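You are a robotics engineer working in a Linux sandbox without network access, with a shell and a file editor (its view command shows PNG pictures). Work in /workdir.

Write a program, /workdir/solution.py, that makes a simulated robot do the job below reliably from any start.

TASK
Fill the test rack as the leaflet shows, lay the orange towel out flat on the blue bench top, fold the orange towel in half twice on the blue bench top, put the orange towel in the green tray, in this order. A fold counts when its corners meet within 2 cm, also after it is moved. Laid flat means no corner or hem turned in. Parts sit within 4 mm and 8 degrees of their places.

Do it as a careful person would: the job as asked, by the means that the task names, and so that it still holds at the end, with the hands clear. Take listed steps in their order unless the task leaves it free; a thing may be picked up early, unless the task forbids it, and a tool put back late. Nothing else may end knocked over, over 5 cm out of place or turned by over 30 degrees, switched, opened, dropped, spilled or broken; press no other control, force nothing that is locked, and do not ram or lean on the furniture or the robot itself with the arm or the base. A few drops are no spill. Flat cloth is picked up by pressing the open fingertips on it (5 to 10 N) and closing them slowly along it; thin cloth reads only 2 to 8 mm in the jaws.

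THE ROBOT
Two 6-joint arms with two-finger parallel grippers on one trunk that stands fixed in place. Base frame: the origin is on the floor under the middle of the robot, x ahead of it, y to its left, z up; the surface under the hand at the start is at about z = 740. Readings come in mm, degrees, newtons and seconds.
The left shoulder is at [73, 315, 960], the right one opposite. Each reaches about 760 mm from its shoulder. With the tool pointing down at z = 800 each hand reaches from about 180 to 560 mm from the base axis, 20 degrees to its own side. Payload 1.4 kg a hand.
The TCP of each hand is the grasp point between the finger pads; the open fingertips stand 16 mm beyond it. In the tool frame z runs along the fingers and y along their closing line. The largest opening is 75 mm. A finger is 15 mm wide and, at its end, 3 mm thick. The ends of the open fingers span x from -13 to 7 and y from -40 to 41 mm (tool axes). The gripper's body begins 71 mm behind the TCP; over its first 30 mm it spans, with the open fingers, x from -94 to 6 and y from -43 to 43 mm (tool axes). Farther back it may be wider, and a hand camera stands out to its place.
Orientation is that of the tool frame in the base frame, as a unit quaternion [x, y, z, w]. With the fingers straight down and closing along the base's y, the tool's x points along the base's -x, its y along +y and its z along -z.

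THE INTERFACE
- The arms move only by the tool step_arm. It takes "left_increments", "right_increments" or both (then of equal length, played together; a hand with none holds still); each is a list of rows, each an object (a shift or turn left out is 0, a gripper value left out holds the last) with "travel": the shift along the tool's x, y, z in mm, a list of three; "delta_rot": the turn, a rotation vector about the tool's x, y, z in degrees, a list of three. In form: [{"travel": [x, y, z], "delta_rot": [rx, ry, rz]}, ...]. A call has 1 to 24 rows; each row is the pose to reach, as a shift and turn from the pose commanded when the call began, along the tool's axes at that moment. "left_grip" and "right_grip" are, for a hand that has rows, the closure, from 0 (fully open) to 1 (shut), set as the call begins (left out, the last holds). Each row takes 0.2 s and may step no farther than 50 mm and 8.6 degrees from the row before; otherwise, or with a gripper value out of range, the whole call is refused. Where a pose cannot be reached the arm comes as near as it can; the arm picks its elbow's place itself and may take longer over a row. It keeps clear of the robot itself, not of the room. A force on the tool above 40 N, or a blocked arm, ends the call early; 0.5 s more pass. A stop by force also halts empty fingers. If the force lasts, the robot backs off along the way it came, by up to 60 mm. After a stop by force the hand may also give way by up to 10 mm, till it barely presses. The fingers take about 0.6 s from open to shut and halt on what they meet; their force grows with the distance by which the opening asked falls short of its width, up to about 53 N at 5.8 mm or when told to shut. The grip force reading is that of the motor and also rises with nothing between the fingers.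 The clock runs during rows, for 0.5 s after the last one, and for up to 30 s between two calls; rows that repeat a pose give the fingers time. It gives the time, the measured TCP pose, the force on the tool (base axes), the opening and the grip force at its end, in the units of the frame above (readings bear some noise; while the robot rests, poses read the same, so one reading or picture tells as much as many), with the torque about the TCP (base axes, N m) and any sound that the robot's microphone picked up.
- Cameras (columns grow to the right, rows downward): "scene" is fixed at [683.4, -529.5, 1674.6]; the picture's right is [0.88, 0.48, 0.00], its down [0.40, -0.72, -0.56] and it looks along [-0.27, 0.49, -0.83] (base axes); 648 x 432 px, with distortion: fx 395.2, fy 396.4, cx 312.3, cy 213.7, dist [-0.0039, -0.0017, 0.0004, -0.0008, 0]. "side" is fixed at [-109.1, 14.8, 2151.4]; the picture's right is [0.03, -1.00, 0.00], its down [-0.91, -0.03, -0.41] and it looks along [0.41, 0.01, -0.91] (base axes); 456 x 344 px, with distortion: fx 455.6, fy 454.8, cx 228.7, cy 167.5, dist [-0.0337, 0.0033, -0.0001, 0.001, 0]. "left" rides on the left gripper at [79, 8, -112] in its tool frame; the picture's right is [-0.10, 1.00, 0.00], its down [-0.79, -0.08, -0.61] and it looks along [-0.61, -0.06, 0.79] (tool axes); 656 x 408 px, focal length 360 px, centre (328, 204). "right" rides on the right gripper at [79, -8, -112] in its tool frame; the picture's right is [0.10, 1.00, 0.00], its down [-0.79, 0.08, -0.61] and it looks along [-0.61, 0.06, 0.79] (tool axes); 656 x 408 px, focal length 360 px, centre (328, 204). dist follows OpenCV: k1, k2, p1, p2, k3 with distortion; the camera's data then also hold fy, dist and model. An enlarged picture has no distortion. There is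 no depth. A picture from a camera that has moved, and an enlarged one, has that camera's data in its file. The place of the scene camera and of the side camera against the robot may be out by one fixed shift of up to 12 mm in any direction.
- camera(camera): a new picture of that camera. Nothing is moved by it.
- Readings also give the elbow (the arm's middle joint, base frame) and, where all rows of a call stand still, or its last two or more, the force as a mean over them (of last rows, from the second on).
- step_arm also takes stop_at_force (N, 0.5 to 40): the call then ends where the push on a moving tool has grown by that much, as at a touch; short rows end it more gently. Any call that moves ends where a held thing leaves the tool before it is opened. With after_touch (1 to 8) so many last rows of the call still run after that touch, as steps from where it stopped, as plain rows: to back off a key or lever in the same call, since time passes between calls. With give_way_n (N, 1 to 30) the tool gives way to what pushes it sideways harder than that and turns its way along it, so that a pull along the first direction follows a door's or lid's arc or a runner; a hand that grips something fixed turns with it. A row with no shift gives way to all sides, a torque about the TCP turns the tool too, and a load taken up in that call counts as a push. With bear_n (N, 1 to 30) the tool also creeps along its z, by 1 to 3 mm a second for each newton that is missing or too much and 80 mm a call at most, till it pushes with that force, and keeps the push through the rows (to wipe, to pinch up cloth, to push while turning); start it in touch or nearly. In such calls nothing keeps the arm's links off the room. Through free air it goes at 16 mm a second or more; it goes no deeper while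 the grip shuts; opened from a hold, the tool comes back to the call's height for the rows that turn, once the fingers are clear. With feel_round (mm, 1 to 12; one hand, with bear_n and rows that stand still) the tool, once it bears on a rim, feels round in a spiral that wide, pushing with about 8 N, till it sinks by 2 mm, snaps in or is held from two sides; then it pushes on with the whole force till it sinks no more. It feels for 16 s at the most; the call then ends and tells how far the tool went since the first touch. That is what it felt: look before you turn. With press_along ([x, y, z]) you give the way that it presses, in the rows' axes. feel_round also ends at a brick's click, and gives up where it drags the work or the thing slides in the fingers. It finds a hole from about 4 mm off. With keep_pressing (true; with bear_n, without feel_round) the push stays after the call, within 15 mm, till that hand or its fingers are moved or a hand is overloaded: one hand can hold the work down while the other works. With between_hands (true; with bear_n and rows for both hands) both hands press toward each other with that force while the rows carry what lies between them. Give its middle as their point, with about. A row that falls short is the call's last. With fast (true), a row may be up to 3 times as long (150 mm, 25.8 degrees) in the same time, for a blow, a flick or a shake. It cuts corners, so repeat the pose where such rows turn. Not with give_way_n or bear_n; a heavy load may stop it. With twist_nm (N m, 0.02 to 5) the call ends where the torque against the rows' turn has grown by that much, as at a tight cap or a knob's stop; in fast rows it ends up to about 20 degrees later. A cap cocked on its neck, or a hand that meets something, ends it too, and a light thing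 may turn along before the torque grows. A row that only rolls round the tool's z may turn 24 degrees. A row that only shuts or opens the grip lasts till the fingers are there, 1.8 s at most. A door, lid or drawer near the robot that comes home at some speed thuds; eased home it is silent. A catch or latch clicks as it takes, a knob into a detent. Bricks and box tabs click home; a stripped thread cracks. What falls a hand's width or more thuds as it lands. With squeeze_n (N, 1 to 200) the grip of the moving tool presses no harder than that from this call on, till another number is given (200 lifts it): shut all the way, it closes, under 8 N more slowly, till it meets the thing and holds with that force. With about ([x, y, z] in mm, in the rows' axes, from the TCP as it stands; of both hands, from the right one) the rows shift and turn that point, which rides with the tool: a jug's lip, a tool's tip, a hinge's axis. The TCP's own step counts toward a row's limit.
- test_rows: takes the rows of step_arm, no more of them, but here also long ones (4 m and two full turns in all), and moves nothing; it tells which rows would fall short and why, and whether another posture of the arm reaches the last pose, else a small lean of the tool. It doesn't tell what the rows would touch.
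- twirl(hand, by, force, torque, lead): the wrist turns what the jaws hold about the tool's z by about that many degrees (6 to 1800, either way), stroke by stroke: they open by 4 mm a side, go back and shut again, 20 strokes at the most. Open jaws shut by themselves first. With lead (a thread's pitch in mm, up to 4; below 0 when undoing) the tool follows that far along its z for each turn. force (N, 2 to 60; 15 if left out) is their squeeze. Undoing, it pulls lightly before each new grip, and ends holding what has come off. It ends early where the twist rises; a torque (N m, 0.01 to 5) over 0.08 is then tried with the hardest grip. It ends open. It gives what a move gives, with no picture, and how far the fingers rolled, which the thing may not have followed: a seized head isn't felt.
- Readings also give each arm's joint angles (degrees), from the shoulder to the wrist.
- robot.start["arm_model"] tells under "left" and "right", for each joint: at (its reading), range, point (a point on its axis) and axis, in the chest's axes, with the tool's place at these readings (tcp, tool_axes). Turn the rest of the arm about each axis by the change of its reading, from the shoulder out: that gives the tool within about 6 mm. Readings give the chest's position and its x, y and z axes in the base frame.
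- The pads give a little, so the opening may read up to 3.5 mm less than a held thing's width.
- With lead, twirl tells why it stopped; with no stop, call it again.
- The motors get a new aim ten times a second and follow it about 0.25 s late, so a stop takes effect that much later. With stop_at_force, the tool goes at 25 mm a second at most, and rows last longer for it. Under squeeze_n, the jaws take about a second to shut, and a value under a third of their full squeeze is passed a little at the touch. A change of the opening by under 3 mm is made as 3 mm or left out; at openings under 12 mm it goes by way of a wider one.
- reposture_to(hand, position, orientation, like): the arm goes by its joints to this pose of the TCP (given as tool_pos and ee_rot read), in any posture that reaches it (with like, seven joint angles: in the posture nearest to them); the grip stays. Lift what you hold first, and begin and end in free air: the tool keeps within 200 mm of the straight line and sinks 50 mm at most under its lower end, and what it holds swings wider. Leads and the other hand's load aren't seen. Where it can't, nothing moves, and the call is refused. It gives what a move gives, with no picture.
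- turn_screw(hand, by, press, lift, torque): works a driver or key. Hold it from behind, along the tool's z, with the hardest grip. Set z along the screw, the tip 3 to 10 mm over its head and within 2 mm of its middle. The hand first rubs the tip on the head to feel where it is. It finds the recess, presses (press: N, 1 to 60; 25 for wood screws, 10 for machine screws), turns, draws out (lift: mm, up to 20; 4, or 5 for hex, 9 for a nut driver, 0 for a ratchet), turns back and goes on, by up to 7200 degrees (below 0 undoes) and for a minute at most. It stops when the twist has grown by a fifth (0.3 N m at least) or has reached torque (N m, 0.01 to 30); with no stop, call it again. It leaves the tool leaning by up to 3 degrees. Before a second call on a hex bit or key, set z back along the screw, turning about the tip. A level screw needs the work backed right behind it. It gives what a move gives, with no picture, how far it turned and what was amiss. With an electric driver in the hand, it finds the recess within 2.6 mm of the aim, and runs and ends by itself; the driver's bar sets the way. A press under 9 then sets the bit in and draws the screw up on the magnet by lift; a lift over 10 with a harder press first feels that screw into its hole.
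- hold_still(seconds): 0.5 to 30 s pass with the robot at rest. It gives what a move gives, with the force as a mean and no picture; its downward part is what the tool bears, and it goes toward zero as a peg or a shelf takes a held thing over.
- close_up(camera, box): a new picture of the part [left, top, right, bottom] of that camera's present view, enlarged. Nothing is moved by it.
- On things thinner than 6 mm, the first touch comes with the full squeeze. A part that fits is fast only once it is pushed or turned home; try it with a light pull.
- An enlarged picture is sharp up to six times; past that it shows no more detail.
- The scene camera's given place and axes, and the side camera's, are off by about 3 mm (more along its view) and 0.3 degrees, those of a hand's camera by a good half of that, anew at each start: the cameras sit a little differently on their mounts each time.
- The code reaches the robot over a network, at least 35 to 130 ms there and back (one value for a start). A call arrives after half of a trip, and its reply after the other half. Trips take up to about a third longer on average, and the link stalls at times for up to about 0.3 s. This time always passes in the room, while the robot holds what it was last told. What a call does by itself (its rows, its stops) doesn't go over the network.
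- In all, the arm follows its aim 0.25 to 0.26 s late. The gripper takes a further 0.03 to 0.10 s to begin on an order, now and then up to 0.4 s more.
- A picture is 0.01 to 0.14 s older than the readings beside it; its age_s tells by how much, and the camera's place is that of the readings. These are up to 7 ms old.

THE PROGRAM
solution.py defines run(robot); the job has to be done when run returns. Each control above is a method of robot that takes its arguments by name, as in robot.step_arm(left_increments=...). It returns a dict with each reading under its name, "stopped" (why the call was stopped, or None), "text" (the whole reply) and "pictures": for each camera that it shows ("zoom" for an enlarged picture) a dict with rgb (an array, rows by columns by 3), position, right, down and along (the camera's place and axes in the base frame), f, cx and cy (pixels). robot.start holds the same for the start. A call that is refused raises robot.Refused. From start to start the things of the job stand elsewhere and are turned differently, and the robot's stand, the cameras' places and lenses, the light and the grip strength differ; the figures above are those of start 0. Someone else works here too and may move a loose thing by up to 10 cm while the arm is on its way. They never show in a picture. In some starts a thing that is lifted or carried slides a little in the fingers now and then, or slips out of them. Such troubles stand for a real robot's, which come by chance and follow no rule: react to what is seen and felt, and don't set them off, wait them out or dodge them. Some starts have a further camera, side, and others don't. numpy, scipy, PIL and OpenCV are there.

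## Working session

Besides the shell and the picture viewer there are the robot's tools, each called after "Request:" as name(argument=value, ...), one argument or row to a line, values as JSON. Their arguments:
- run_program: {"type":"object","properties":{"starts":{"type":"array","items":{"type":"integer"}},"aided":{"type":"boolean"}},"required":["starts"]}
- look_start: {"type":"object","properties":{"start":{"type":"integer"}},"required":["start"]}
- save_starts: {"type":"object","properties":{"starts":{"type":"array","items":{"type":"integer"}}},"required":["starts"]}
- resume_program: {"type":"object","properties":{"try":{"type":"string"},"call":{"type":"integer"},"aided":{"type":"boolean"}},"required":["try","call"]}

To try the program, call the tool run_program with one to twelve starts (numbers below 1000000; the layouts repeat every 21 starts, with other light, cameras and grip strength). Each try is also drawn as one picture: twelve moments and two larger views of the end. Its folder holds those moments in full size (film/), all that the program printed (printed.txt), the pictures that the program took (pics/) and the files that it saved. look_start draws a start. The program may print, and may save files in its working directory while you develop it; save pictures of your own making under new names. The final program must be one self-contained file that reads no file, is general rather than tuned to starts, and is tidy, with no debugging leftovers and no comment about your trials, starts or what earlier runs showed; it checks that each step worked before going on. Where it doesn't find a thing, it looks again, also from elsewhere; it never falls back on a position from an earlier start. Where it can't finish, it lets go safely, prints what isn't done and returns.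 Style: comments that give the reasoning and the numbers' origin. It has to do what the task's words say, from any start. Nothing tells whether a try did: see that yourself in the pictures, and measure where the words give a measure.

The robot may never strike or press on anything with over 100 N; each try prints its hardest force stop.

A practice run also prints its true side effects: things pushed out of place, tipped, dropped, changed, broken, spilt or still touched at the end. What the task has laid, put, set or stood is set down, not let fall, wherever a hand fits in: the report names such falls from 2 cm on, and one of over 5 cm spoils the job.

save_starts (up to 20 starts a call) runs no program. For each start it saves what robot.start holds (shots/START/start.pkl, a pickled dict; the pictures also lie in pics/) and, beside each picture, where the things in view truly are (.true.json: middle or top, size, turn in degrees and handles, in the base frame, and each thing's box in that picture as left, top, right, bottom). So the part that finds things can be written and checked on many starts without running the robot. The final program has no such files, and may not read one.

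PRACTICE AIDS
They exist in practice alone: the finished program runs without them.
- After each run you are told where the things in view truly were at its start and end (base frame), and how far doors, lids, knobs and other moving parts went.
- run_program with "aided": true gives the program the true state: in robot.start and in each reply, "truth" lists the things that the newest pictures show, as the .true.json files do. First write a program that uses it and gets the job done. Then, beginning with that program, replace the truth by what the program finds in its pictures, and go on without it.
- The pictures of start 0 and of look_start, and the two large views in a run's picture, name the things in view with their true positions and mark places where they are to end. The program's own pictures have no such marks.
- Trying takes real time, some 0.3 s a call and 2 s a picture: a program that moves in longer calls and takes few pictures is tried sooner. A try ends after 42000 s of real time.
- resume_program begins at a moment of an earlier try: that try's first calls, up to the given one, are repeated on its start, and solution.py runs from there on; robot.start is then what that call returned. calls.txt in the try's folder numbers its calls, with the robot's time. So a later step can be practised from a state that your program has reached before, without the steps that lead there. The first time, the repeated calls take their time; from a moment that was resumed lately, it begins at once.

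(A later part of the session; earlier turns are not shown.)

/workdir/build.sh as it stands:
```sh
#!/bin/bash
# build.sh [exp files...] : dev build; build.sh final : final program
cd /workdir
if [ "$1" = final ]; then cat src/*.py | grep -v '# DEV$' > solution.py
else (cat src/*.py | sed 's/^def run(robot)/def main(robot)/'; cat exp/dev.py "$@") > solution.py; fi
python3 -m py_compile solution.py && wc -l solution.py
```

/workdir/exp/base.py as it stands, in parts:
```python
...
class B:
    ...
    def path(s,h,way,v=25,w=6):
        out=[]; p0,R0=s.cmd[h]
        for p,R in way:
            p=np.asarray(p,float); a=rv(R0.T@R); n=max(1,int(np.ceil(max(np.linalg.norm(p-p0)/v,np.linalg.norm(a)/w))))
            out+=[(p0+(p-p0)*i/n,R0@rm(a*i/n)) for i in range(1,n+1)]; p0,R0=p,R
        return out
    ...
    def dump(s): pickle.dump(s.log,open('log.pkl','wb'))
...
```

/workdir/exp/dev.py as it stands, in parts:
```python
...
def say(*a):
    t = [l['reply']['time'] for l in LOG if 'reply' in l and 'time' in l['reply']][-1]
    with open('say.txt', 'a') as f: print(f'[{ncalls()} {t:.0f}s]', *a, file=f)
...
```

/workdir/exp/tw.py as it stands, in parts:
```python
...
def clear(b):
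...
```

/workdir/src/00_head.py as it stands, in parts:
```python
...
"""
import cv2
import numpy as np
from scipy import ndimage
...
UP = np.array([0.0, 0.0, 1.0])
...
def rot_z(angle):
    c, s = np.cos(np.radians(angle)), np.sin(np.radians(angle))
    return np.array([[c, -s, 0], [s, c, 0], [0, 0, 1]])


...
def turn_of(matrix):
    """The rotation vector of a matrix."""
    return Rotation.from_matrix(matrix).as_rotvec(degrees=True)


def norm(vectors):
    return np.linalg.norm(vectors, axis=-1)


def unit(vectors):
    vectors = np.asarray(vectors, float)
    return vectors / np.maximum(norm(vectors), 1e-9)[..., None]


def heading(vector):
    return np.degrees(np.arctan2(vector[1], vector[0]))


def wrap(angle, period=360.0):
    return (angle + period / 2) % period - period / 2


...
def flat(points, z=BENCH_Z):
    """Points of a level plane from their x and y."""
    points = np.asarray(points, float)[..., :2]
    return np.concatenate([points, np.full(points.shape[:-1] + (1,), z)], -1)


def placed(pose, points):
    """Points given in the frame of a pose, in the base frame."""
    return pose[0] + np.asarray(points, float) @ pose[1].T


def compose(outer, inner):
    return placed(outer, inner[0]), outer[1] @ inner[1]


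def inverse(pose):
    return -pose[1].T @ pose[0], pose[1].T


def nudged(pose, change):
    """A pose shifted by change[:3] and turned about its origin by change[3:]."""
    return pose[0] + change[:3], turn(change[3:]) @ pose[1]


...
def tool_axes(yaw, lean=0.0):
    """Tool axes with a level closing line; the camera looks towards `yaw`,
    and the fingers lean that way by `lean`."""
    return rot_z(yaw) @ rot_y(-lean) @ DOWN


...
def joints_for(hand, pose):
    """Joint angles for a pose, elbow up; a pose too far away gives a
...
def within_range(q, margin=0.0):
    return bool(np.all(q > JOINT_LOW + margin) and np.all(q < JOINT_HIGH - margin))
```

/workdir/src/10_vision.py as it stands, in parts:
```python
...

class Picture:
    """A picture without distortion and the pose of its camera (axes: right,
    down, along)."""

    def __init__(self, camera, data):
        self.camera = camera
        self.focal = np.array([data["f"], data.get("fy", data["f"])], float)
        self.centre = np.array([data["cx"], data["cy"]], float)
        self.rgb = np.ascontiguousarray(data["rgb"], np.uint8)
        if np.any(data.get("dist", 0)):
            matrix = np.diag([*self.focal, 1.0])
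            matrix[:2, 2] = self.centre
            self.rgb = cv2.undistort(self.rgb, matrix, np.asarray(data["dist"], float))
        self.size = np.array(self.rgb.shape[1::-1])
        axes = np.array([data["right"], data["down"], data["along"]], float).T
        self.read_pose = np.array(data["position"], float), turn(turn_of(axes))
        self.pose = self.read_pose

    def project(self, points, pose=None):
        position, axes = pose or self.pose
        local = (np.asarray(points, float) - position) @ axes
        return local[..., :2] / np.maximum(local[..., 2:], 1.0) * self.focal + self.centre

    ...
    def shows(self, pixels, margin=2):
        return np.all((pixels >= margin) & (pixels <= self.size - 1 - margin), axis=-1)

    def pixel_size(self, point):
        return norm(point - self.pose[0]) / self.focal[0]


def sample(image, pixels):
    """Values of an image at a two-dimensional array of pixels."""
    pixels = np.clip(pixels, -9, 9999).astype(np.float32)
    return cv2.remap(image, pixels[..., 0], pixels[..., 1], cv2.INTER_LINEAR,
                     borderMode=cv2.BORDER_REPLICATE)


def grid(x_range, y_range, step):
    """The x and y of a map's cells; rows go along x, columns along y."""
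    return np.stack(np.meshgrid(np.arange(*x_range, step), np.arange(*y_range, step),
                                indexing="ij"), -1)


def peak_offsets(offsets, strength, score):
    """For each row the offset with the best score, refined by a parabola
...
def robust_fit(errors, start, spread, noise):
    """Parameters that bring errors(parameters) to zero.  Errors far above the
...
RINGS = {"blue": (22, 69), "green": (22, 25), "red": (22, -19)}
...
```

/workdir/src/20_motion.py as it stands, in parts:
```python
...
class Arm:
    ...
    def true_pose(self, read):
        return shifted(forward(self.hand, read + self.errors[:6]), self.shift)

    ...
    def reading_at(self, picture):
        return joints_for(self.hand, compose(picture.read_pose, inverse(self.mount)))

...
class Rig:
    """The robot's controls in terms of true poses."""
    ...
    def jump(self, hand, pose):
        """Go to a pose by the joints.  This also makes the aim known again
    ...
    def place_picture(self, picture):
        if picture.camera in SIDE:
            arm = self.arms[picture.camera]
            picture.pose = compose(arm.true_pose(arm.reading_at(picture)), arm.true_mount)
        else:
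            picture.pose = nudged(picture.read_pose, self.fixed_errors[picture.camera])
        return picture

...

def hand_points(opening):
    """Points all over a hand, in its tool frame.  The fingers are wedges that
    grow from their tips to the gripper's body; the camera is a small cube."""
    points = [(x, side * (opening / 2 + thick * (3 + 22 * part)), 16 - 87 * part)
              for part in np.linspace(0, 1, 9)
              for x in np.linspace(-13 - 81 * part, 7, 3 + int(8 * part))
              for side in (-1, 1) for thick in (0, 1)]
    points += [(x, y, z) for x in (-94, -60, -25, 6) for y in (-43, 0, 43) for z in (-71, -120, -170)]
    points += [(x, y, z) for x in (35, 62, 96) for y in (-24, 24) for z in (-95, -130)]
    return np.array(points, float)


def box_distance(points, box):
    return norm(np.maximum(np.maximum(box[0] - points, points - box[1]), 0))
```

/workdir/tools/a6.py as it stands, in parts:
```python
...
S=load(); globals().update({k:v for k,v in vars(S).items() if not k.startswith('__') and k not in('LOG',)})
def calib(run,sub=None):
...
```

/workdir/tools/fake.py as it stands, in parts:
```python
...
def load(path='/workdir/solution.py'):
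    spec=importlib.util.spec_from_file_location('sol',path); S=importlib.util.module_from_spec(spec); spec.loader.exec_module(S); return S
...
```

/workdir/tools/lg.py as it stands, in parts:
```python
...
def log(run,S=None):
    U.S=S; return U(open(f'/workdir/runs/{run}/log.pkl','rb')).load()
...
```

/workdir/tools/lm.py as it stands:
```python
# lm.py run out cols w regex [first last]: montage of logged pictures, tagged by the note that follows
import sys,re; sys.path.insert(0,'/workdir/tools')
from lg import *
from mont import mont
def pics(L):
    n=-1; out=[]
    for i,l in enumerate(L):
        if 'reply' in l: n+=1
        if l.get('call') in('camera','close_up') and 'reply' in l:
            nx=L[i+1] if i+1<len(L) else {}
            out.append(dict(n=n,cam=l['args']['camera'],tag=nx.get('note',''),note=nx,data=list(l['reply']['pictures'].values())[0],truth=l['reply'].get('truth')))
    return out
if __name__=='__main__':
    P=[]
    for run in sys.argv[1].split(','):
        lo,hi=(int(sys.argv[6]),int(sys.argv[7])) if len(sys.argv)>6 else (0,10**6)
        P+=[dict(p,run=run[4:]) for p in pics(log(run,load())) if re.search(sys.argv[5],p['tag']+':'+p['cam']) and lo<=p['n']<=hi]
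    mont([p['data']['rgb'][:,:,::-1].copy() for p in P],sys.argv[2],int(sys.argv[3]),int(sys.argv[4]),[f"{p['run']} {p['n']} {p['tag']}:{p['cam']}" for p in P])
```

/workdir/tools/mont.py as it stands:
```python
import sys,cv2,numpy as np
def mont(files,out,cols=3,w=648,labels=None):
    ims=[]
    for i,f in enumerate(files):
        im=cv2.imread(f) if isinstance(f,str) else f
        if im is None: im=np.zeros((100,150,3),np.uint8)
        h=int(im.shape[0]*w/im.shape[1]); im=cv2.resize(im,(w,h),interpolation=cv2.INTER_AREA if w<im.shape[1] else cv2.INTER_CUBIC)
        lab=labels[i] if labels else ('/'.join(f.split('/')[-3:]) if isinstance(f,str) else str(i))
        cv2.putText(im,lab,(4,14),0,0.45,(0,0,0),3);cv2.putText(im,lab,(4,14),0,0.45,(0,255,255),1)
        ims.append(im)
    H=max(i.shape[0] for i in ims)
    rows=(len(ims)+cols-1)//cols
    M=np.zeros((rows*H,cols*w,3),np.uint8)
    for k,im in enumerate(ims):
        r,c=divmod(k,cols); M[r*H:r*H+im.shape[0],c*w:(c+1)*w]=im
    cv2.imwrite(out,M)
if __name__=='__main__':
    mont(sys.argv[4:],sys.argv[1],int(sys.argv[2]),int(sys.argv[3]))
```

View /workdir/v/m2.png

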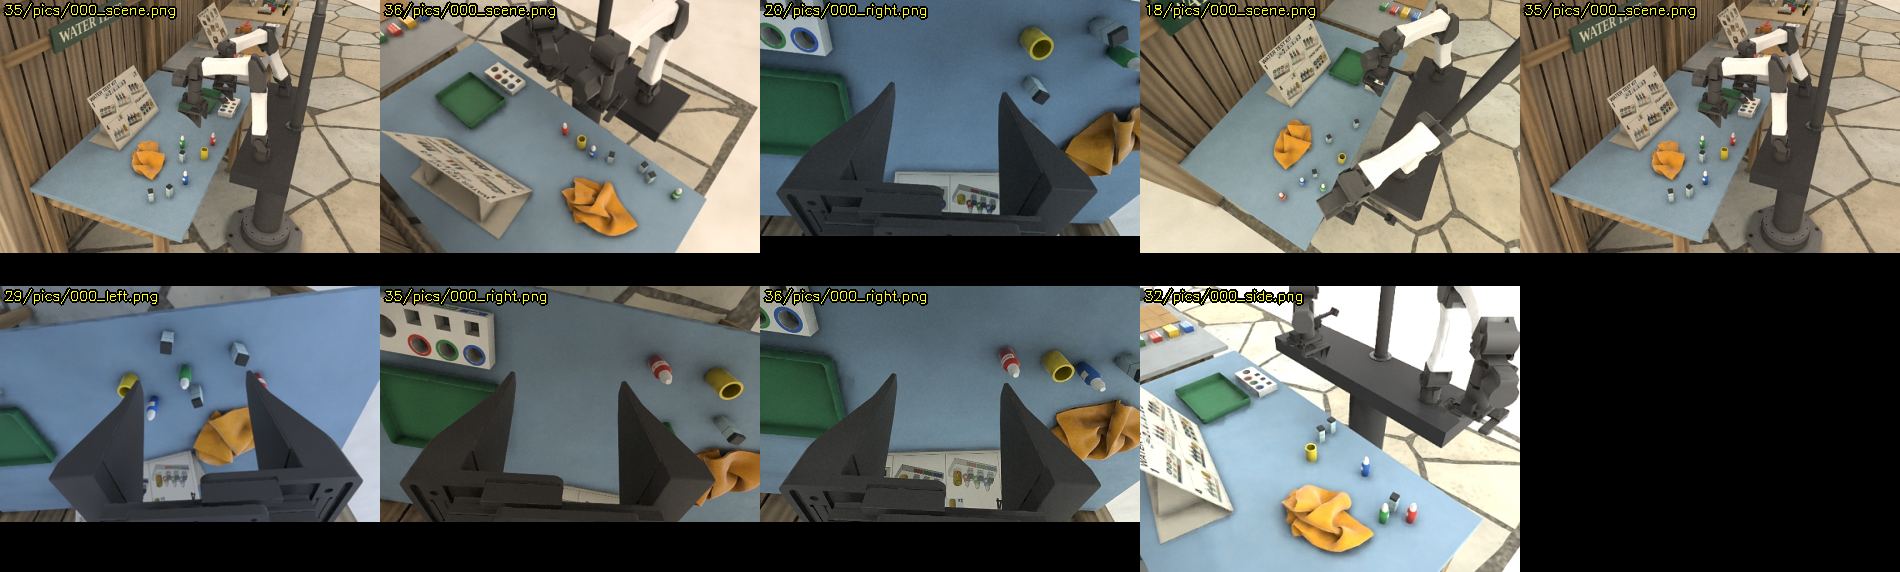

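```bash
cd /workdir; python3 - <<'E'
s=open('src/10_vision.py').read()
s=s.replace('''        self.pose = self.read_pose

''','''        self.pose = self.read_pose
        self.hidden = np.zeros(self.rgb.shape[:2], np.uint8)    # by the hand's own parts

''',1)
s=s.replace('''    def pixel_size(self, point):
        return norm(point - self.pose[0]) / self.focal[0]

''','''    def sees(self, points):
        """Which of a two-dimensional array of points are in plain view."""
        pixels = self.project(points)
        return self.shows(pixels) & (sample(self.hidden, pixels) == 0)

    def pixel_size(self, point):
        return norm(point - self.pose[0]) / self.focal[0]

    @functools.cached_property
    def colours(self):
        """Masks of the colours in the scene.  They go by the logarithms of red
        and of blue over green, and of green itself, each against the bench's;
        that takes out the camera's cast and exposure.  The limits lie half way
        between the values measured on the things."""
        logs = np.log(cv2.GaussianBlur(self.rgb.astype(np.float32), (0, 0), 0.8) + 4)
        tints = np.dstack([logs[..., 0] - logs[..., 1], logs[..., 2] - logs[..., 1], logs[..., 1]])
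        plain = tints[::3, ::3][self.hidden[::3, ::3] == 0]
        if self.camera not in BENCH_TINTS:
            within_reach = flat(grid((250, 650), (-500, 600), 10))
            seen = sample(tints, self.project(within_reach))[self.sees(within_reach)]
            blueness = seen[:, 1] - seen[:, 0]
            BENCH_TINTS[self.camera] = np.median(seen[blueness >= np.percentile(blueness, 60)], 0)
        alike = norm(plain[:, :2] - BENCH_TINTS[self.camera][:2]) < 0.07
        bench = np.median(plain[alike], 0) if alike.mean() > 0.05 else BENCH_TINTS[self.camera]
        red, blue, light = np.moveaxis(tints - bench, -1, 0)
        grey = np.hypot(red - 0.19, blue + 0.12) < 0.17
        masks = {"bench": (np.hypot(red, blue) < 0.1) & (light > -0.6),
                 "blue": blue - red > 0.45,
                 "green": (red < -0.25) & (blue < -0.2),
                 "red": (red > 0.7) & (blue > -0.6),
                 "yellow": (blue < -0.7) & (red > 0) & (red < 0.39),
                 "orange": (blue < -0.6) & (red >= 0.39),
                 "dark": grey & (light < -0.5),
                 "white": grey & (red - blue > 0.2) & (light > -0.1)}
        return {name: (mask & (self.hidden == 0)).astype(np.float32) for name, mask in masks.items()}

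''',1)
s=s.replace('''class Picture:''','''BENCH_TINTS = {}    # the bench's colour in each camera, from its first picture


class Picture:''',1)
s=s.replace('''    pixels = np.clip(pixels, -9, 9999).astype(np.float32)
''','''    pixels = np.clip(pixels, -9, 9999).astype(np.float32)
''',1)
open('src/10_vision.py','w').write(s)
s=open('src/00_head.py').read()
s=s.replace('import cv2\n','import functools\n\nimport cv2\n',1); open('src/00_head.py','w').write(s)
s=open('src/20_motion.py').read()
s=s.replace('''            picture.pose = compose(arm.true_pose(arm.reading_at(picture)), arm.true_mount)
''','''            picture.pose = compose(arm.true_pose(arm.reading_at(picture)), arm.true_mount)
            if not picture.hidden.any():
                hide_hand(picture, arm)
''',1)
a=s.index('def hand_points'); b=s.index('def box_distance')
s=s[:a]+'''def finger_points(opening, side):
    """Points all over a finger, in the tool frame.  It is a wedge that grows
    from the tip, as given in the brief, to the gripper's body."""
    return np.array([(x, side * (opening / 2 + thick * (3 + 26 * part)), 16 - 87 * part)
                     for part in np.linspace(0, 1, 9)
                     for x in np.linspace(-13 - 81 * part, 7, 3 + int(8 * part))
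                     for thick in (0, 1)])


def hand_points(opening):
    """Points all over a hand: the fingers, the body, the camera on its stalk."""
    body = [(x, y, z) for x in (-94, -60, -25, 6) for y in (-43, 0, 43) for z in (-71, -120, -170)]
    camera = [(x, y, z) for x in (35, 62, 96) for y in (-24, 24) for z in (-95, -130)]
    return np.concatenate([finger_points(opening, -1), finger_points(opening, 1), body, camera])


def hide_hand(picture, arm):
    """Mark where a hand's camera sees its own fingers and their rail."""
    rail = [(x, y, z) for x in (-94, 10) for y in (-62, 62) for z in (-58, -110)]
    for points in (finger_points(arm.width, -1), finger_points(arm.width, 1), rail):
        hull = cv2.convexHull(np.int32(picture.project(points, arm.true_mount)))
        cv2.fillConvexPoly(picture.hidden, hull, 255)
        cv2.polylines(picture.hidden, [hull], True, 255, int(picture.focal[0] / 30))


'''+s[b:]
open('src/20_motion.py','w').write(s)
E
cat > src/40_items.py <<'E'
# ------------------------------------------------- bottles, vials and the cup

class Kind:
    """The shape and look of a kind of item, measured in enlarged pictures.

    `parts` are its convex parts from the bottom up, each as (height, radius)
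    pairs; a square part gives half its side.  `marks` tell for a colour where
    it must show and where it must not, as (towards the camera, sideways, up).
    """

    def __init__(self, name, parts, marks, square=False):
        self.name, self.marks, self.square = name, marks, square
        self.width, self.height = 2 * parts[0][0][1], parts[-1][-1][0]
        self.radius = self.width / 2 * (1.45 if square else 1)
        angles = np.radians(np.arange(45, 405, 90 if square else 12))
        ring = np.stack([np.cos(angles), np.sin(angles)], 1) * (np.sqrt(2) if square else 1)
        self.parts = [np.concatenate([flat(radius * ring, z) for z, radius in part]) for part in parts]


def bottle(colour):
    return Kind(f"{colour} bottle", [[(0, 12.5), (43, 12.5), (48, 8)], [(48, 7.5), (63, 7.5), (72, 4)]], {
        colour: ([(3, 10, 44), (3, -10, 44), (10, 0, 44), (12, 0, 37), (12, 0, 9), (9, 8, 9), (9, -8, 9)],
                 [(0, 17, 40), (0, -17, 40), (0, 17, 10), (0, -17, 10), (18, 0, 0)]),
        "white": ([(0, 0, 71), (0, 4, 62), (0, -4, 62), (5, 0, 58)], [])})


BOTTLES = {colour: bottle(colour) for colour in RINGS}
VIAL = Kind("vial", [[(0, 10), (50, 10)], [(50, 10.5), (60, 10.5)]], {
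    "dark": ([(0, 0, 60), (7, 0, 60), (-7, 0, 60), (0, 7, 60), (0, -7, 60), (9, 0, 55)],
             [(0, 18, 60), (0, -18, 60), (-18, 0, 60), (-13, 13, 60), (-13, -13, 60),
              (15, 0, 40), (10, 10, 35), (10, -10, 35)])}, square=True)
CUP = Kind("cup", [[(0, 17), (50, 17)]], {
    "yellow": ([(15, 0, 50), (-15, 0, 50), (0, 15, 50), (0, -15, 50), (-10, 10, 50), (-10, -10, 50),
                (17, 0, 25), (15, 0, 5)],
               [(0, 22, 50), (0, -22, 50), (-22, 0, 50), (-16, 16, 50), (-16, -16, 50), (24, 0, 0)])})
KINDS = [*BOTTLES.values(), VIAL, CUP]


class Item:
    """An upright item; its pose is that of the middle of its foot."""

    def __init__(self, kind, pose):
        self.kind, self.pose = kind, pose

    @property
    def place(self):
        return self.pose[0]


def item_outline(picture, kind, pose):
    """Points of the item (in its own frame) that lie on the borders of its
    parts in the picture, with their pixels and outward normals."""
    points, normals, above = [], [], []
    for part in kind.parts[::-1]:
        pixels = picture.project(placed(pose, part)).astype(np.float32)
        hull = cv2.convexHull(pixels, returnPoints=False)[:, 0]
        for a, b in zip(hull, np.roll(hull, -1)):
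            count = int(norm(part[b] - part[a]) / 2.5) + 1
            for share in (np.arange(count) + 0.5) / count:
                pixel = pixels[a] + share * (pixels[b] - pixels[a])
                if all(cv2.pointPolygonTest(other, pixel.tolist(), True) < -1 for other in above):
                    points.append(part[a] + share * (part[b] - part[a]))
                    normals.append(unit((pixels[b] - pixels[a])[::-1] * [1, -1]))
        above.append(pixels[hull])
    return np.array(points), picture.project(placed(pose, points)), np.array(normals)


def fit_item(picture, kind, pose, spread, reaches):
    """The pose at which the item's outline lies on edges in the picture, and
    the share of the outline that does.  `spread` tells how far each of the
    three shifts and three turns may be out."""
    scale = 1 / picture.pixel_size(pose[0])
    image = cv2.GaussianBlur(picture.rgb.astype(np.float32), (0, 0), 0.8)
    middle = np.array([0, 0, 0.7 * kind.height])

    def changed(pose, change):
        return compose(nudged((placed(pose, middle), pose[1]), change), (-middle, np.eye(3)))

    for reach in reaches:
        reach = max(reach * scale, 2.0)
        points, pixels, normals = item_outline(picture, kind, pose)
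        offsets = np.arange(-reach - 1.5, reach + 1.51, 0.5)
        profile = sample(image, pixels[:, None] + offsets[:, None] * normals[:, None])
        contrast, offsets = norm(profile[:, 2:] - profile[:, :-2]), offsets[1:-1]
        found, strength = peak_offsets(offsets, contrast, contrast * np.exp(-0.5 * (offsets / reach) ** 2))
        edges = pixels + found[:, None] * normals
        seen = picture.sees(placed(pose, points)[None])[0]
        good = seen & (strength > 5)
        if good.sum() < 12:
            return pose, 0.0

        def errors(change, pose=pose, points=points, edges=edges, normals=normals):
            return ((picture.project(placed(changed(pose, change), points)) - edges) * normals).sum(1) / scale

        change = robust_fit(lambda x: errors(x)[good], np.zeros(6), spread, 0.3)
        good &= abs(errors(change)) < max(0.7, 0.9 / scale)
        pose = changed(pose, change)
    return pose, good.sum() / max(seen.sum(), 0.6 * len(seen))


def find_items(picture, cells, kinds=KINDS):
    """The items that stand on these cells of the bench."""
    items = []
    cells = flat(cells)
    for kind in kinds:
        colour, (wanted, _) = next(iter(kind.marks.items()))
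        towards = unit(flat(picture.pose[0] - cells, 0))
        axes = np.stack([towards, np.cross(UP, towards), np.broadcast_to(UP, towards.shape)], -2)
        hint = sample(picture.colours[colour], picture.project(cells + np.array(wanted[:1]) @ axes[..., :1, :, :][..., 0, :, :][..., 0, :]))
E
python3 - <<'E'
s=open('/workdir/src/40_items.py').read()
s=s[:s.index('def find_items')]+'''def find_items(picture, cells):
    """The items that stand on these cells of the bench (a map's x and y)."""
    cells, items = flat(cells), []
    towards = unit(flat(picture.pose[0] - cells, 0))
    for kind in KINDS:
        colour = next(iter(kind.marks))
        near = ndimage.maximum_filter(picture.colours[colour], int(picture.focal[0] / 12))
        hinted = (sample(near, picture.project(cells + 0.8 * kind.height * UP)) > 0.5) & picture.sees(
            cells + 0.8 * kind.height * UP)
        if not hinted.any():
            continue
        axes = np.stack([towards[hinted], np.cross(UP, towards[hinted]), 0 * towards[hinted] + UP], 1)
        score = hinted.astype(float)
        for colour, marks in kind.marks.items():
            for wanted, offsets in zip((1, 0), marks):
                if offsets:
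                    pixels = picture.project(cells[hinted, None] + offsets @ axes)
                    shown = ndimage.map_coordinates(picture.colours[colour], pixels.T[::-1], order=1)
                    score[hinted] *= 1 - abs(shown - wanted).mean(0)
        score = ndimage.gaussian_filter(score, 0.7)
        while score.max() > 0.4:
            place = cells.reshape(-1, 3)[score.argmax()]
            score[norm(cells - place) < kind.width] = 0
            fits = [fit_item(picture, kind, (place, rot_z(yaw)), [5, 5, 0.01, 0.01, 0.01, 20 * kind.square + 0.01],
                             (3, 2, 1)) for yaw in ((0, 30, 60) if kind.square else (0,))]
            pose, quality = max(fits, key=lambda fit: fit[1])
            if quality > 0.5:
                items.append(Item(kind, pose))
                items[-1].quality = quality  # DEV
    return items


'''
open('/workdir/src/40_items.py','w').write(s)
E
cat > tools/a9.py <<'E'
import sys; sys.path.insert(0,'tools')
from a6 import *
from mont import mont
ims=[]
for s in (13,17,2):
    S.BENCH_TINTS.clear()
    L,rig,rack,r,V,use,t,nt=calib(f'006_start{s}',(0,3,6,8))
    for c,d in L[0]['reply']['pictures'].items(): rig.place_picture(Picture(c,d)).colours
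    T={tuple(t['centre']):t for t in L[0]['reply']['truth'] if 'bottle' in t['name'] or t['name'].startswith('sample')}
    for p in pics(L):
        if p['tag'] not in sys.argv[1].split(','): continue
        pic=rig.place_picture(Picture(p['cam'],p['data'])); t0=time.time()
        I=find_items(pic,grid((150,700),(-50,760),2.5)); dt=time.time()-t0
        im=pic.rgb[:,:,::-1].copy(); im[pic.hidden>0]//=2; txt=''
        for it in I:
            P,px,n=item_outline(pic,it.kind,it.pose)
            for u in px: cv2.circle(im,(int(u[0]*16),int(u[1]*16)),12,(255,0,255),-1,cv2.LINE_AA,4)
            c=min(T,key=lambda c:norm(np.array(c[:2])-it.place[:2])); e=it.place[:2]-c[:2]-(r[0]-rack[0])[:2]
            txt+=f" {it.kind.name[0]}{it.quality:.2f}({e[0]:.1f},{e[1]:.1f}"+(f",{wrap(heading(it.pose[1][:,0])-T[c]['yaw'],90):.0f}d)" if it.kind.square else ')')
        print(s,p['n'],p['cam'][0],f'{dt:.1f}s',txt); ims.append(im)
mont(ims[:int(sys.argv[2])],'v/m.png',4,490)
E
./build.sh exp/e3.py; python3 tools/a9.py near 12
```

```text
930 solution.py
13 56 l 0.2s  r0.89(-0.0,2.9) v0.76(-0.8,3.3,-0d)
13 59 l 0.1s  b0.84(-0.5,3.6)
13 62 l 0.1s  c1.00(-0.6,3.7)
13 66 l 0.1s  v0.78(-3.8,6.4,-1d)
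13 69 l 0.2s  g0.65(-2.8,5.2) v0.56(-3.3,4.8,3d) v0.62(-6.8,5.5,-7d)
13 72 l 0.2s  g0.76(-3.9,6.2) v0.75(-4.9,6.8,1d)
17 61 l 0.1s  c1.00(-0.2,2.8)
17 64 l 0.1s  v0.76(-2.7,3.1,-0d) c1.00(-2.8,2.8)
17 67 l 0.1s  g0.87(-2.8,4.5)
17 70 l 0.1s  b0.92(-1.3,5.1)
17 74 l 0.2s  v0.82(-3.8,3.7,0d) v0.79(-3.9,4.8,3d)
17 77 l 0.1s 
17 80 l 0.3s  v0.82(-3.6,4.3,1d) v0.66(-3.6,5.0,-6d)
2 59 l 0.1s  b0.89(0.4,3.0)
2 63 l 0.1s  v0.78(-3.3,3.6,0d)
2 66 l 0.1s  r0.82(-3.4,3.8)
2 69 l 0.1s  g0.83(-3.9,2.5)
2 72 l 0.1s  v0.68(-3.7,2.4,1d)
2 75 l 0.1s  c1.00(-3.4,2.4)
2 78 l 0.1s  v0.83(-3.6,3.7,-0d)
```

View /workdir/v/m.png

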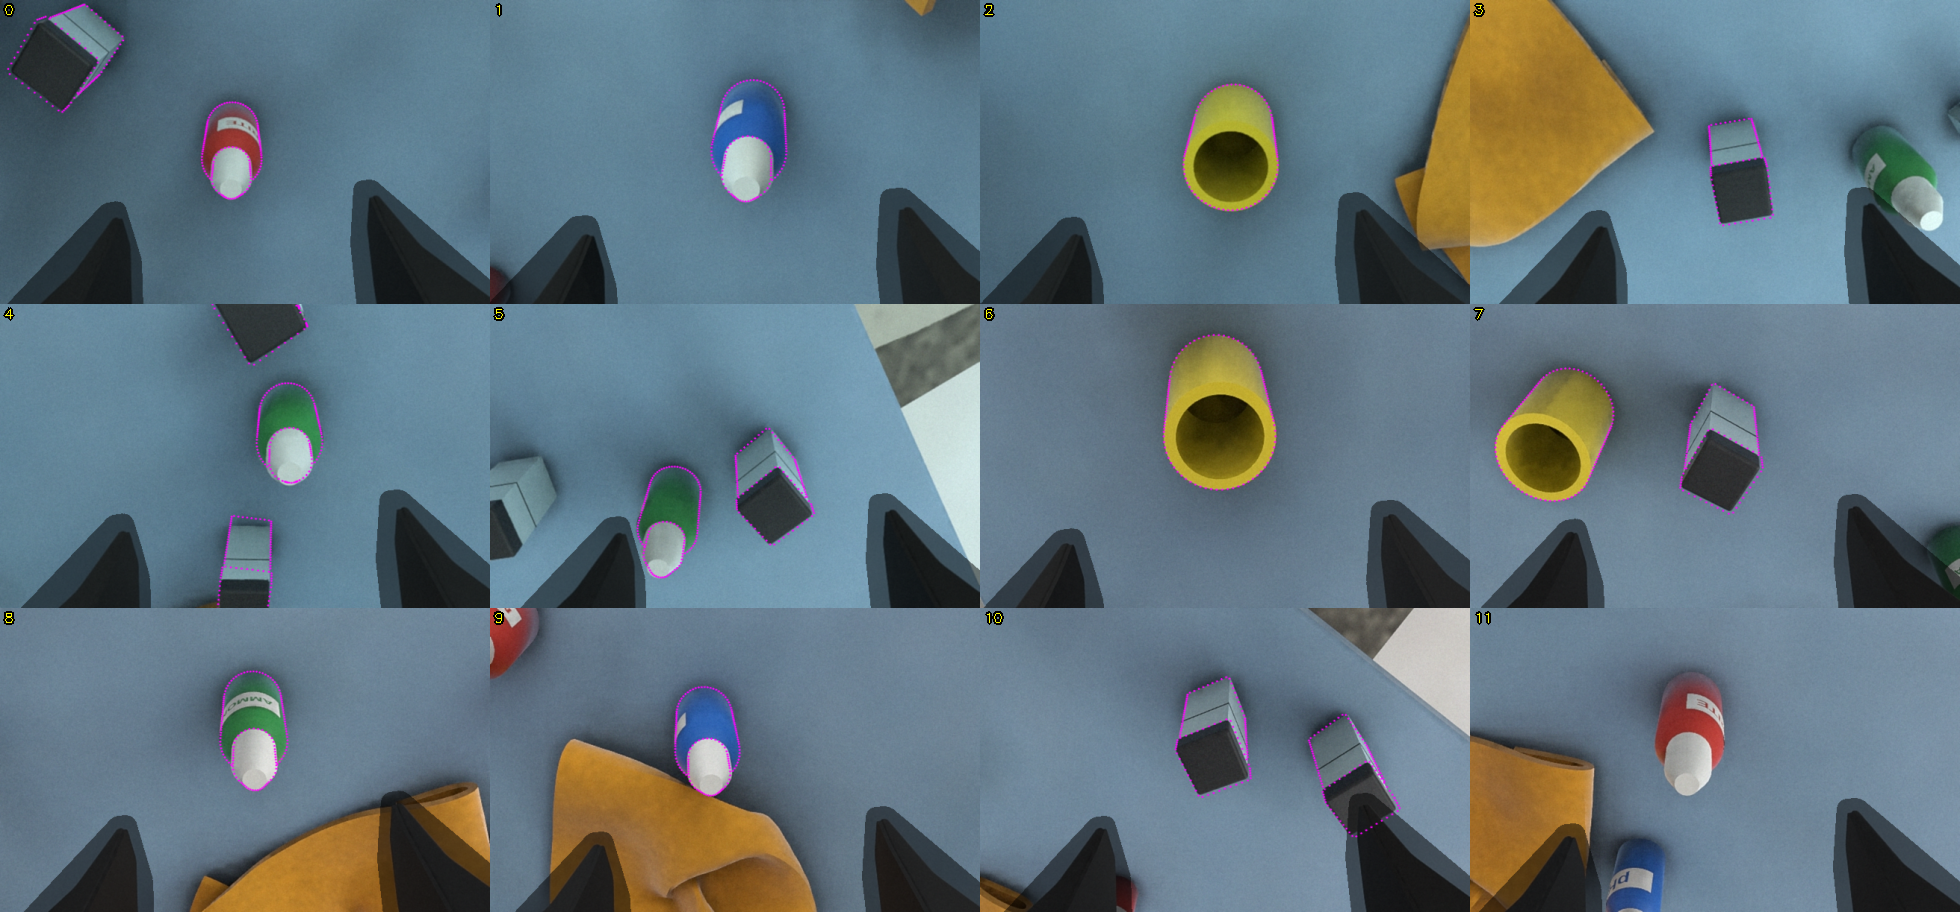

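```bash
cd /workdir; cat > tools/a10.py <<'E'
import sys; sys.path.insert(0,'tools')
from a6 import *
from mont import mont
np.set_printoptions(precision=2)
O=[]
for s in (13,17,2):
    S.BENCH_TINTS.clear()
    L,rig,rack,r,V,use,t,nt=calib(f'006_start{s}',(0,3,6,8))
    for c,d in L[0]['reply']['pictures'].items(): rig.place_picture(Picture(c,d)).colours
    for p in pics(L):
        if p['tag'] not in ('near','items'): continue
        pic=rig.place_picture(Picture(p['cam'],p['data']))
        if (s,p['n'])==(17,77): cv2.imwrite('v/m2.png',cv2.resize(np.hstack([pic.rgb[60:280,220:380,::-1],np.uint8(255*np.dstack([pic.colours[k] for k in('white','bench','red')]))[60:280,220:380]]),None,fx=2,fy=2))
        for it in find_items(pic,grid((150,700),(-50,760),2.5)):
            if it.quality>.65: O.append((pic,it,cv2.GaussianBlur(pic.rgb.astype(np.float32),(0,0),.8)))
def energy(kind,obs):
    E=[]
    for pic,it,im in obs:
        pose,q=fit_item(pic,kind,it.pose,[5,5,1,.01,.01,10*kind.square+.01],(1.5,1))
        P,px,n=item_outline(pic,kind,pose); pr=sample(im,px[:,None]+np.array([-.6,.6])[:,None]*n[:,None])
        E.append(np.sqrt(norm(pr[:,0]-pr[:,1])).mean())
    return np.mean(E)
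def tune(make,x,obs):
    x=np.array(x,float); best=energy(make(x),obs)
    for step in(1,.5,.25):
        for _ in range(2):
            for k in range(len(x)):
                for d in(-1,1):
                    y=x.copy(); y[k]+=d*step*(2 if x[k]>20 else .6); e=energy(make(y),obs)
                    if e>best: x,best=y,e; break
    print(x,best)
tune(lambda x:Kind('b',[[(0,x[0]),(x[1],x[0]),(x[2],x[3])],[(x[2],x[3]),(x[4],x[3]),(72,x[5])]],{}),[12.5,43,48,7.5,63,4],[o for o in O if 'bottle' in o[1].kind.name][:14])
tune(lambda x:Kind('v',[[(0,x[0]),(x[1],x[0])],[(x[1],x[2]),(x[3],x[2]),(60,x[4])]],{},True),[10,50,10.5,58.5,10],[o for o in O if o[1].kind.square][:14])
E
python3 tools/a10.py
```

```text
[11.9 43.  49.   7.8 61.   3.4] 5.92483
[10.15 49.5  10.35 57.5   8.8 ] 5.7542596
```

View /workdir/v/m2.png

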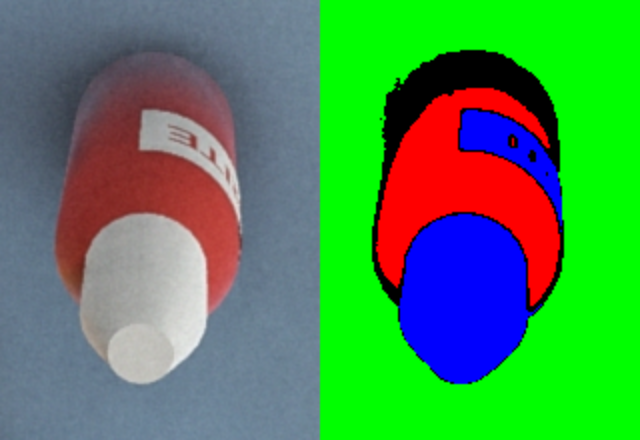

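```bash
cd /workdir; python3 - <<'E'
s=open('src/40_items.py').read()
s=s.replace('''[[(0, 12.5), (43, 12.5), (48, 8)], [(48, 7.5), (63, 7.5), (72, 4)]]''','''[[(0, 12), (43, 12), (49, 7.8)], [(49, 7.8), (61, 7.8), (72, 3.6)]]''')
s=s.replace('''[(3, 10, 44), (3, -10, 44), (10, 0, 44), (12, 0, 37), (12, 0, 9), (9, 8, 9), (9, -8, 9)]''','''[(4, 9, 45), (4, -9, 45), (10, 0, 46), (12, 0, 39), (9, 7, 41), (9, -7, 41)]''')
s=s.replace('''[(50, 10.5), (60, 10.5)]]''','''[(50, 10.4), (58, 10.4), (60, 9.2)]]''')
open('src/40_items.py','w').write(s)
E
cat > exp/e4.py <<'E'
def main(robot):
    rig = Rig(robot); h = 'right'; arm = rig.arms[h]
    rig.jump('left', (np.array([230, 560, 1000.]), tool_axes(55)))
    rig.jump(h, (np.array([400, -300, 950.]), tool_axes(0)))
    out = []
    for lean, zs, yaws in ((0, (784, 830, 880, 940, 1010), (-90, -45, 0, 45, 90)), (-15, (784, 860), (0,)), (25, (784, 860, 940, 1060), (0, 60))):
        for z in zs:
            for yaw in yaws:
                for y in (-640, -540, -460, -380, -300, -220, -140, -60, 20):
                    xs = [x for x in np.arange(370, 135, -10.)]
                    P = [(np.array([x, y, z], float), tool_axes(yaw, lean)) for x in xs]
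                    P = [p for p in P if within_range(joints_for(h, p), -3)]
                    if len(P) < 2: continue
                    rows = [compose(inverse(arm.aim), p) for p in P]
                    r = robot.r.test_rows(right_increments=[{'travel': a.tolist(), 'delta_rot': turn_of(b).tolist()} for a, b in rows])
                    out.append((P, r['text']))
    pickle.dump(out, open('probe.pkl', 'wb')); say(len(out), list(r.keys()))
E
./build.sh exp/e4.py; python3 tools/a9.py near,hover,survey 1 | cut -c1-150 | grep -E '^17'
```

```text
893 solution.py
17 32 r 0.3s  v0.80(-0.9,10.8,17d) v0.52(-3.6,-6.7,-14d) c0.91(2.5,7.3)
17 34 r 0.3s  g0.80(3.8,15.1) v0.80(1.5,9.3,1d) v0.71(-2.9,11.1,18d) v0.64(-5.5,11.4,28d) c0.82(1.5,7.1)
17 60 l 0.3s  c1.00(-0.4,2.9)
17 61 l 0.1s  c1.00(-0.2,2.8)
17 63 l 0.2s  r0.89(-2.3,4.7) v0.95(-2.5,2.8,0d) c0.99(-2.7,2.6)
17 64 l 0.1s  v0.96(-2.6,3.0,0d) c1.00(-2.8,2.8)
17 66 l 0.2s  b0.81(-3.2,3.4) g0.60(-3.1,4.3) v0.76(-3.3,4.4,-0d) c0.57(-4.6,10.5)
17 67 l 0.1s  g0.62(-2.9,4.3)
17 69 l 0.2s  b0.72(-1.3,5.3) g0.79(-1.2,6.3) r0.90(-1.6,5.3) v0.69(-1.8,8.4,-5d)
17 70 l 0.1s  b0.76(-1.1,5.2)
17 73 l 0.2s  g0.76(-5.0,4.0) v0.89(-3.5,3.5,1d)
17 74 l 0.2s  v0.92(-3.5,3.6,1d) v0.74(-4.0,4.8,4d)
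17 76 l 0.1s  b0.82(-4.0,0.9) r0.76(-3.1,2.1)
17 77 l 0.1s  r0.78(-3.1,2.2)
17 79 l 0.9s  v0.88(-3.3,4.2,1d) v0.95(-3.6,3.8,0d)
17 80 l 0.3s  v0.94(-3.1,3.9,1d) v0.56(-6.6,8.5,35d)
17 82 l 0.1s  b0.90(-1.3,3.1)
```

Request:
run_program(
  starts=[1],
)

```text
start 1: the program ran to its end; ended at 26 s after 286 calls; force stops 0; side effects: none; picture: runs/007_start1/film.png
truly, at the start (base frame, mm): acidity test bottle middle [476.0, 260.0, 776.0], turned 53.0 degrees; sample vial middle [406.0, 388.0, 770.0], turned -119.0 degrees; ammonia test bottle middle [444.0, 504.0, 776.0], turned -142.0 degrees; sample vial middle [396.0, 260.0, 770.0], turned -59.0 degrees; nitrite test bottle middle [482.0, 328.0, 776.0], turned -44.0 degrees; sample vial middle [426.0, 136.0, 770.0], turned 92.0 degrees; sample cup middle [548.0, 113.0, 765.0], turned -94.0 degrees; orange towel middle [693.0, 331.0, 762.0], its own corners [[704.0, 366.0, 743.0], [755.0, 250.0, 744.0], [684.0, 229.0, 778.0], [619.0, 435.0, 744.0]], 28% lying open; blue bench top top [715.0, -10.0, 740.0], turned -90.0 degrees; green tray top [630.0, -350.0, 744.0], turned -90.0 degrees; test rack middle [445.0, -330.0, 754.0], turned -90.0 degrees
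truly, at the end (base frame, mm): acidity test bottle middle [476.0, 260.0, 776.0], turned 53.0 degrees; sample vial middle [406.0, 388.0, 770.0], turned -119.0 degrees; ammonia test bottle middle [444.0, 504.0, 776.0], turned -142.0 degrees; sample vial middle [396.0, 260.0, 770.0], turned -59.0 degrees; nitrite test bottle middle [482.0, 328.0, 776.0], turned -44.0 degrees; sample vial middle [426.0, 136.0, 770.0], turned 92.0 degrees; sample cup middle [548.0, 113.0, 765.0], turned -94.0 degrees; orange towel middle [693.0, 331.0, 762.0], its own corners [[704.0, 366.0, 743.0], [755.0, 250.0, 744.0], [684.0, 229.0, 778.0], [619.0, 435.0, 744.0]], 28% lying open; blue bench top top [715.0, -10.0, 740.0], turned -90.0 degrees; green tray top [630.0, -350.0, 744.0], turned -90.0 degrees; test rack middle [445.0, -330.0, 754.0], turned -90.0 degrees; towel tray middle [630.0, -350.0, 755.0], turned -90.0 degrees
```

```bash
cd /workdir; cat > tools/a11.py <<'E'
import sys; sys.path.insert(0,'tools')
from lg import *
import collections
S=load(); globals().update({k:v for k,v in vars(S).items() if not k.startswith('__') and k not in('LOG',)})
O=pickle.load(open('runs/007_start1/probe.pkl','rb'))
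c=collections.Counter(re.sub(r'[-\d.]*\d','N',t)[:260] for P,t in O)
for k,v in c.most_common(6): print(v,k)
print([t for P,t in O if 'body' in t][3][:700])
E
python3 tools/a11.py
```

```text
160 every row is in reach
29 right hand would fall short: row N, N, N, N, N, N, N (row N: the arm would meet the robot's body; short by N mm and N degrees; no clear posture reaches the last pose from here)
22 right hand would fall short: row N, N, N (row N: the arm would meet the robot's body; short by N mm and N degrees; no clear posture reaches the last pose from here)
13 right hand would fall short: row N, N, N, N, N, N, N, N (row N: the arm would meet the robot's body; short by N mm and N degrees; no clear posture reaches the last pose from here)
12 right hand would fall short: row N, N, N, N (row N: the arm would meet the robot's body; short by N mm and N degrees; no clear posture reaches the last pose from here)
6 right hand would fall short: row N, N, N, N, N, N, N, N, N (row N: the arm would meet the robot's body; short by N mm and N degrees; no clear posture reaches the last pose from here)
right hand would fall short: row 18, 19, 20, 21, 22, 23, 24 (row 18: the arm would meet the robot's body; short by 12.0 mm and 0.0 degrees; no clear posture reaches the last pose from here)
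```

```bash
cd /workdir; cat >> tools/a11.py <<'E'
T={}
for P,t in O:
    p,R=P[0]; yaw=round(heading(np.cross(R[:,1],UP))); lean=round(np.degrees(np.arccos(-R[2,2]))*np.sign(R[:2,2]@rot_z(yaw)[:2,0]+1e-9))
    m=re.search(r'\(row (\d+): ([^;]*); short by ([\d.]+)',t)
    T.setdefault((lean,int(p[2]),yaw),{})[int(p[1])]=(f"{P[int(m[1])-1][0][0]+float(m[3]):4.0f}"+('' if 'body' in m[2] else '?')) if m else f"<{P[-1][0][0]:3.0f}"
print('             ',*[f'{y:4d}' for y in (-640, -540, -460, -380, -300, -220, -140, -60, 20)])
for k,v in T.items(): print(f'{k[0]:3d} {k[1]:4d} {k[2]:4d}',*[v.get(y,'   .') for y in (-640, -540, -460, -380, -300, -220, -140, -60, 20)])
E
python3 tools/a11.py | tail -36
```

```text
              -640 -540 -460 -380 -300 -220 -140  -60   20
  0  784  -90 <140 <140 <140  227  227  227 <310    .    .
  0  784  -45 <140 <140 <140  212  212  212  212  212  212
  0  784    0 <140 <140  171  172  200  179  171  171  171
  0  784   45 <150  145  213  213  213  213  213  213  213
  0  784   90    .    . <310  227  227  227  227  227  227
  0  830  -90 <140 <140 <140  215  215  215 <310    .    .
  0  830  -45 <140 <140 <140  208  205  205  205  205  205
  0  830    0 <140 <140  172  170  229  174  171  171  171
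  0  830   45 <150 <140  205  205  205  205  205  205  205
  0  830   90    .    . <310  215  215  215  215  215  215
  0  880  -90 <140 <140 <140 <140  192  191 <310    .    .
  0  880  -45 <140 <140 <140  196  161  164 <140 <140 <140
  0  880    0 <140 <140 <140 <140  222 <140 <140 <140 <140
  0  880   45 <150 <140 <140  160  162  191 <140 <140 <140
  0  880   90    .    . <310  192  189  145 <140 <140 <140
  0  940  -90 <140 <140 <140 <140  180  177 <310    .    .
  0  940  -45 <140 <140 <140 <140  160  148 <140 <140 <140
  0  940    0 <140 <140 <140 <140  171 <140 <140 <140 <140
  0  940   45 <150 <140 <140  146  161 <140 <140 <140 <140
  0  940   90    .    . <310  177  179 <140 <140 <140 <140
  0 1010  -90    . <140 <140 <190 <240 <240 <310    .    .
  0 1010  -45    . <140 <140 <170 <210 <200 <150 <140 <140
  0 1010    0    . <140 <140 <180 <200 <180 <140 <140 <140
  0 1010   45 <150 <140 <150 <200 <210 <170 <140 <140    .
  0 1010   90    .    . <310 <240 <240 <190 <140 <140    .
-15  784    0 <140 <140  168  169  185  169  168  169  167
-15  860    0 <140 <140  175  175  195  175  175  175  175
 25  784    0 <140 <140  201  308  308  308  309  309  310
 25  784   60 <360 <280 <220  234  236  236  236  236  236
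 25  860    0 <140 <140  171  170  267  169  171  170  170
 25  860   60 <360 <280 <220  204  204  204  204  204  204
 25  940    0 <140 <140 <140 <140  248 <140 <140 <140 <140
 25  940   60    . <280 <220 <160  185  158  159 <140 <140
 25 1060    0    . <180 <180 <180 <170 <180 <180 <180 <260
 25 1060   60    .    .    .    . <280 <150 <140 <140 <140
```

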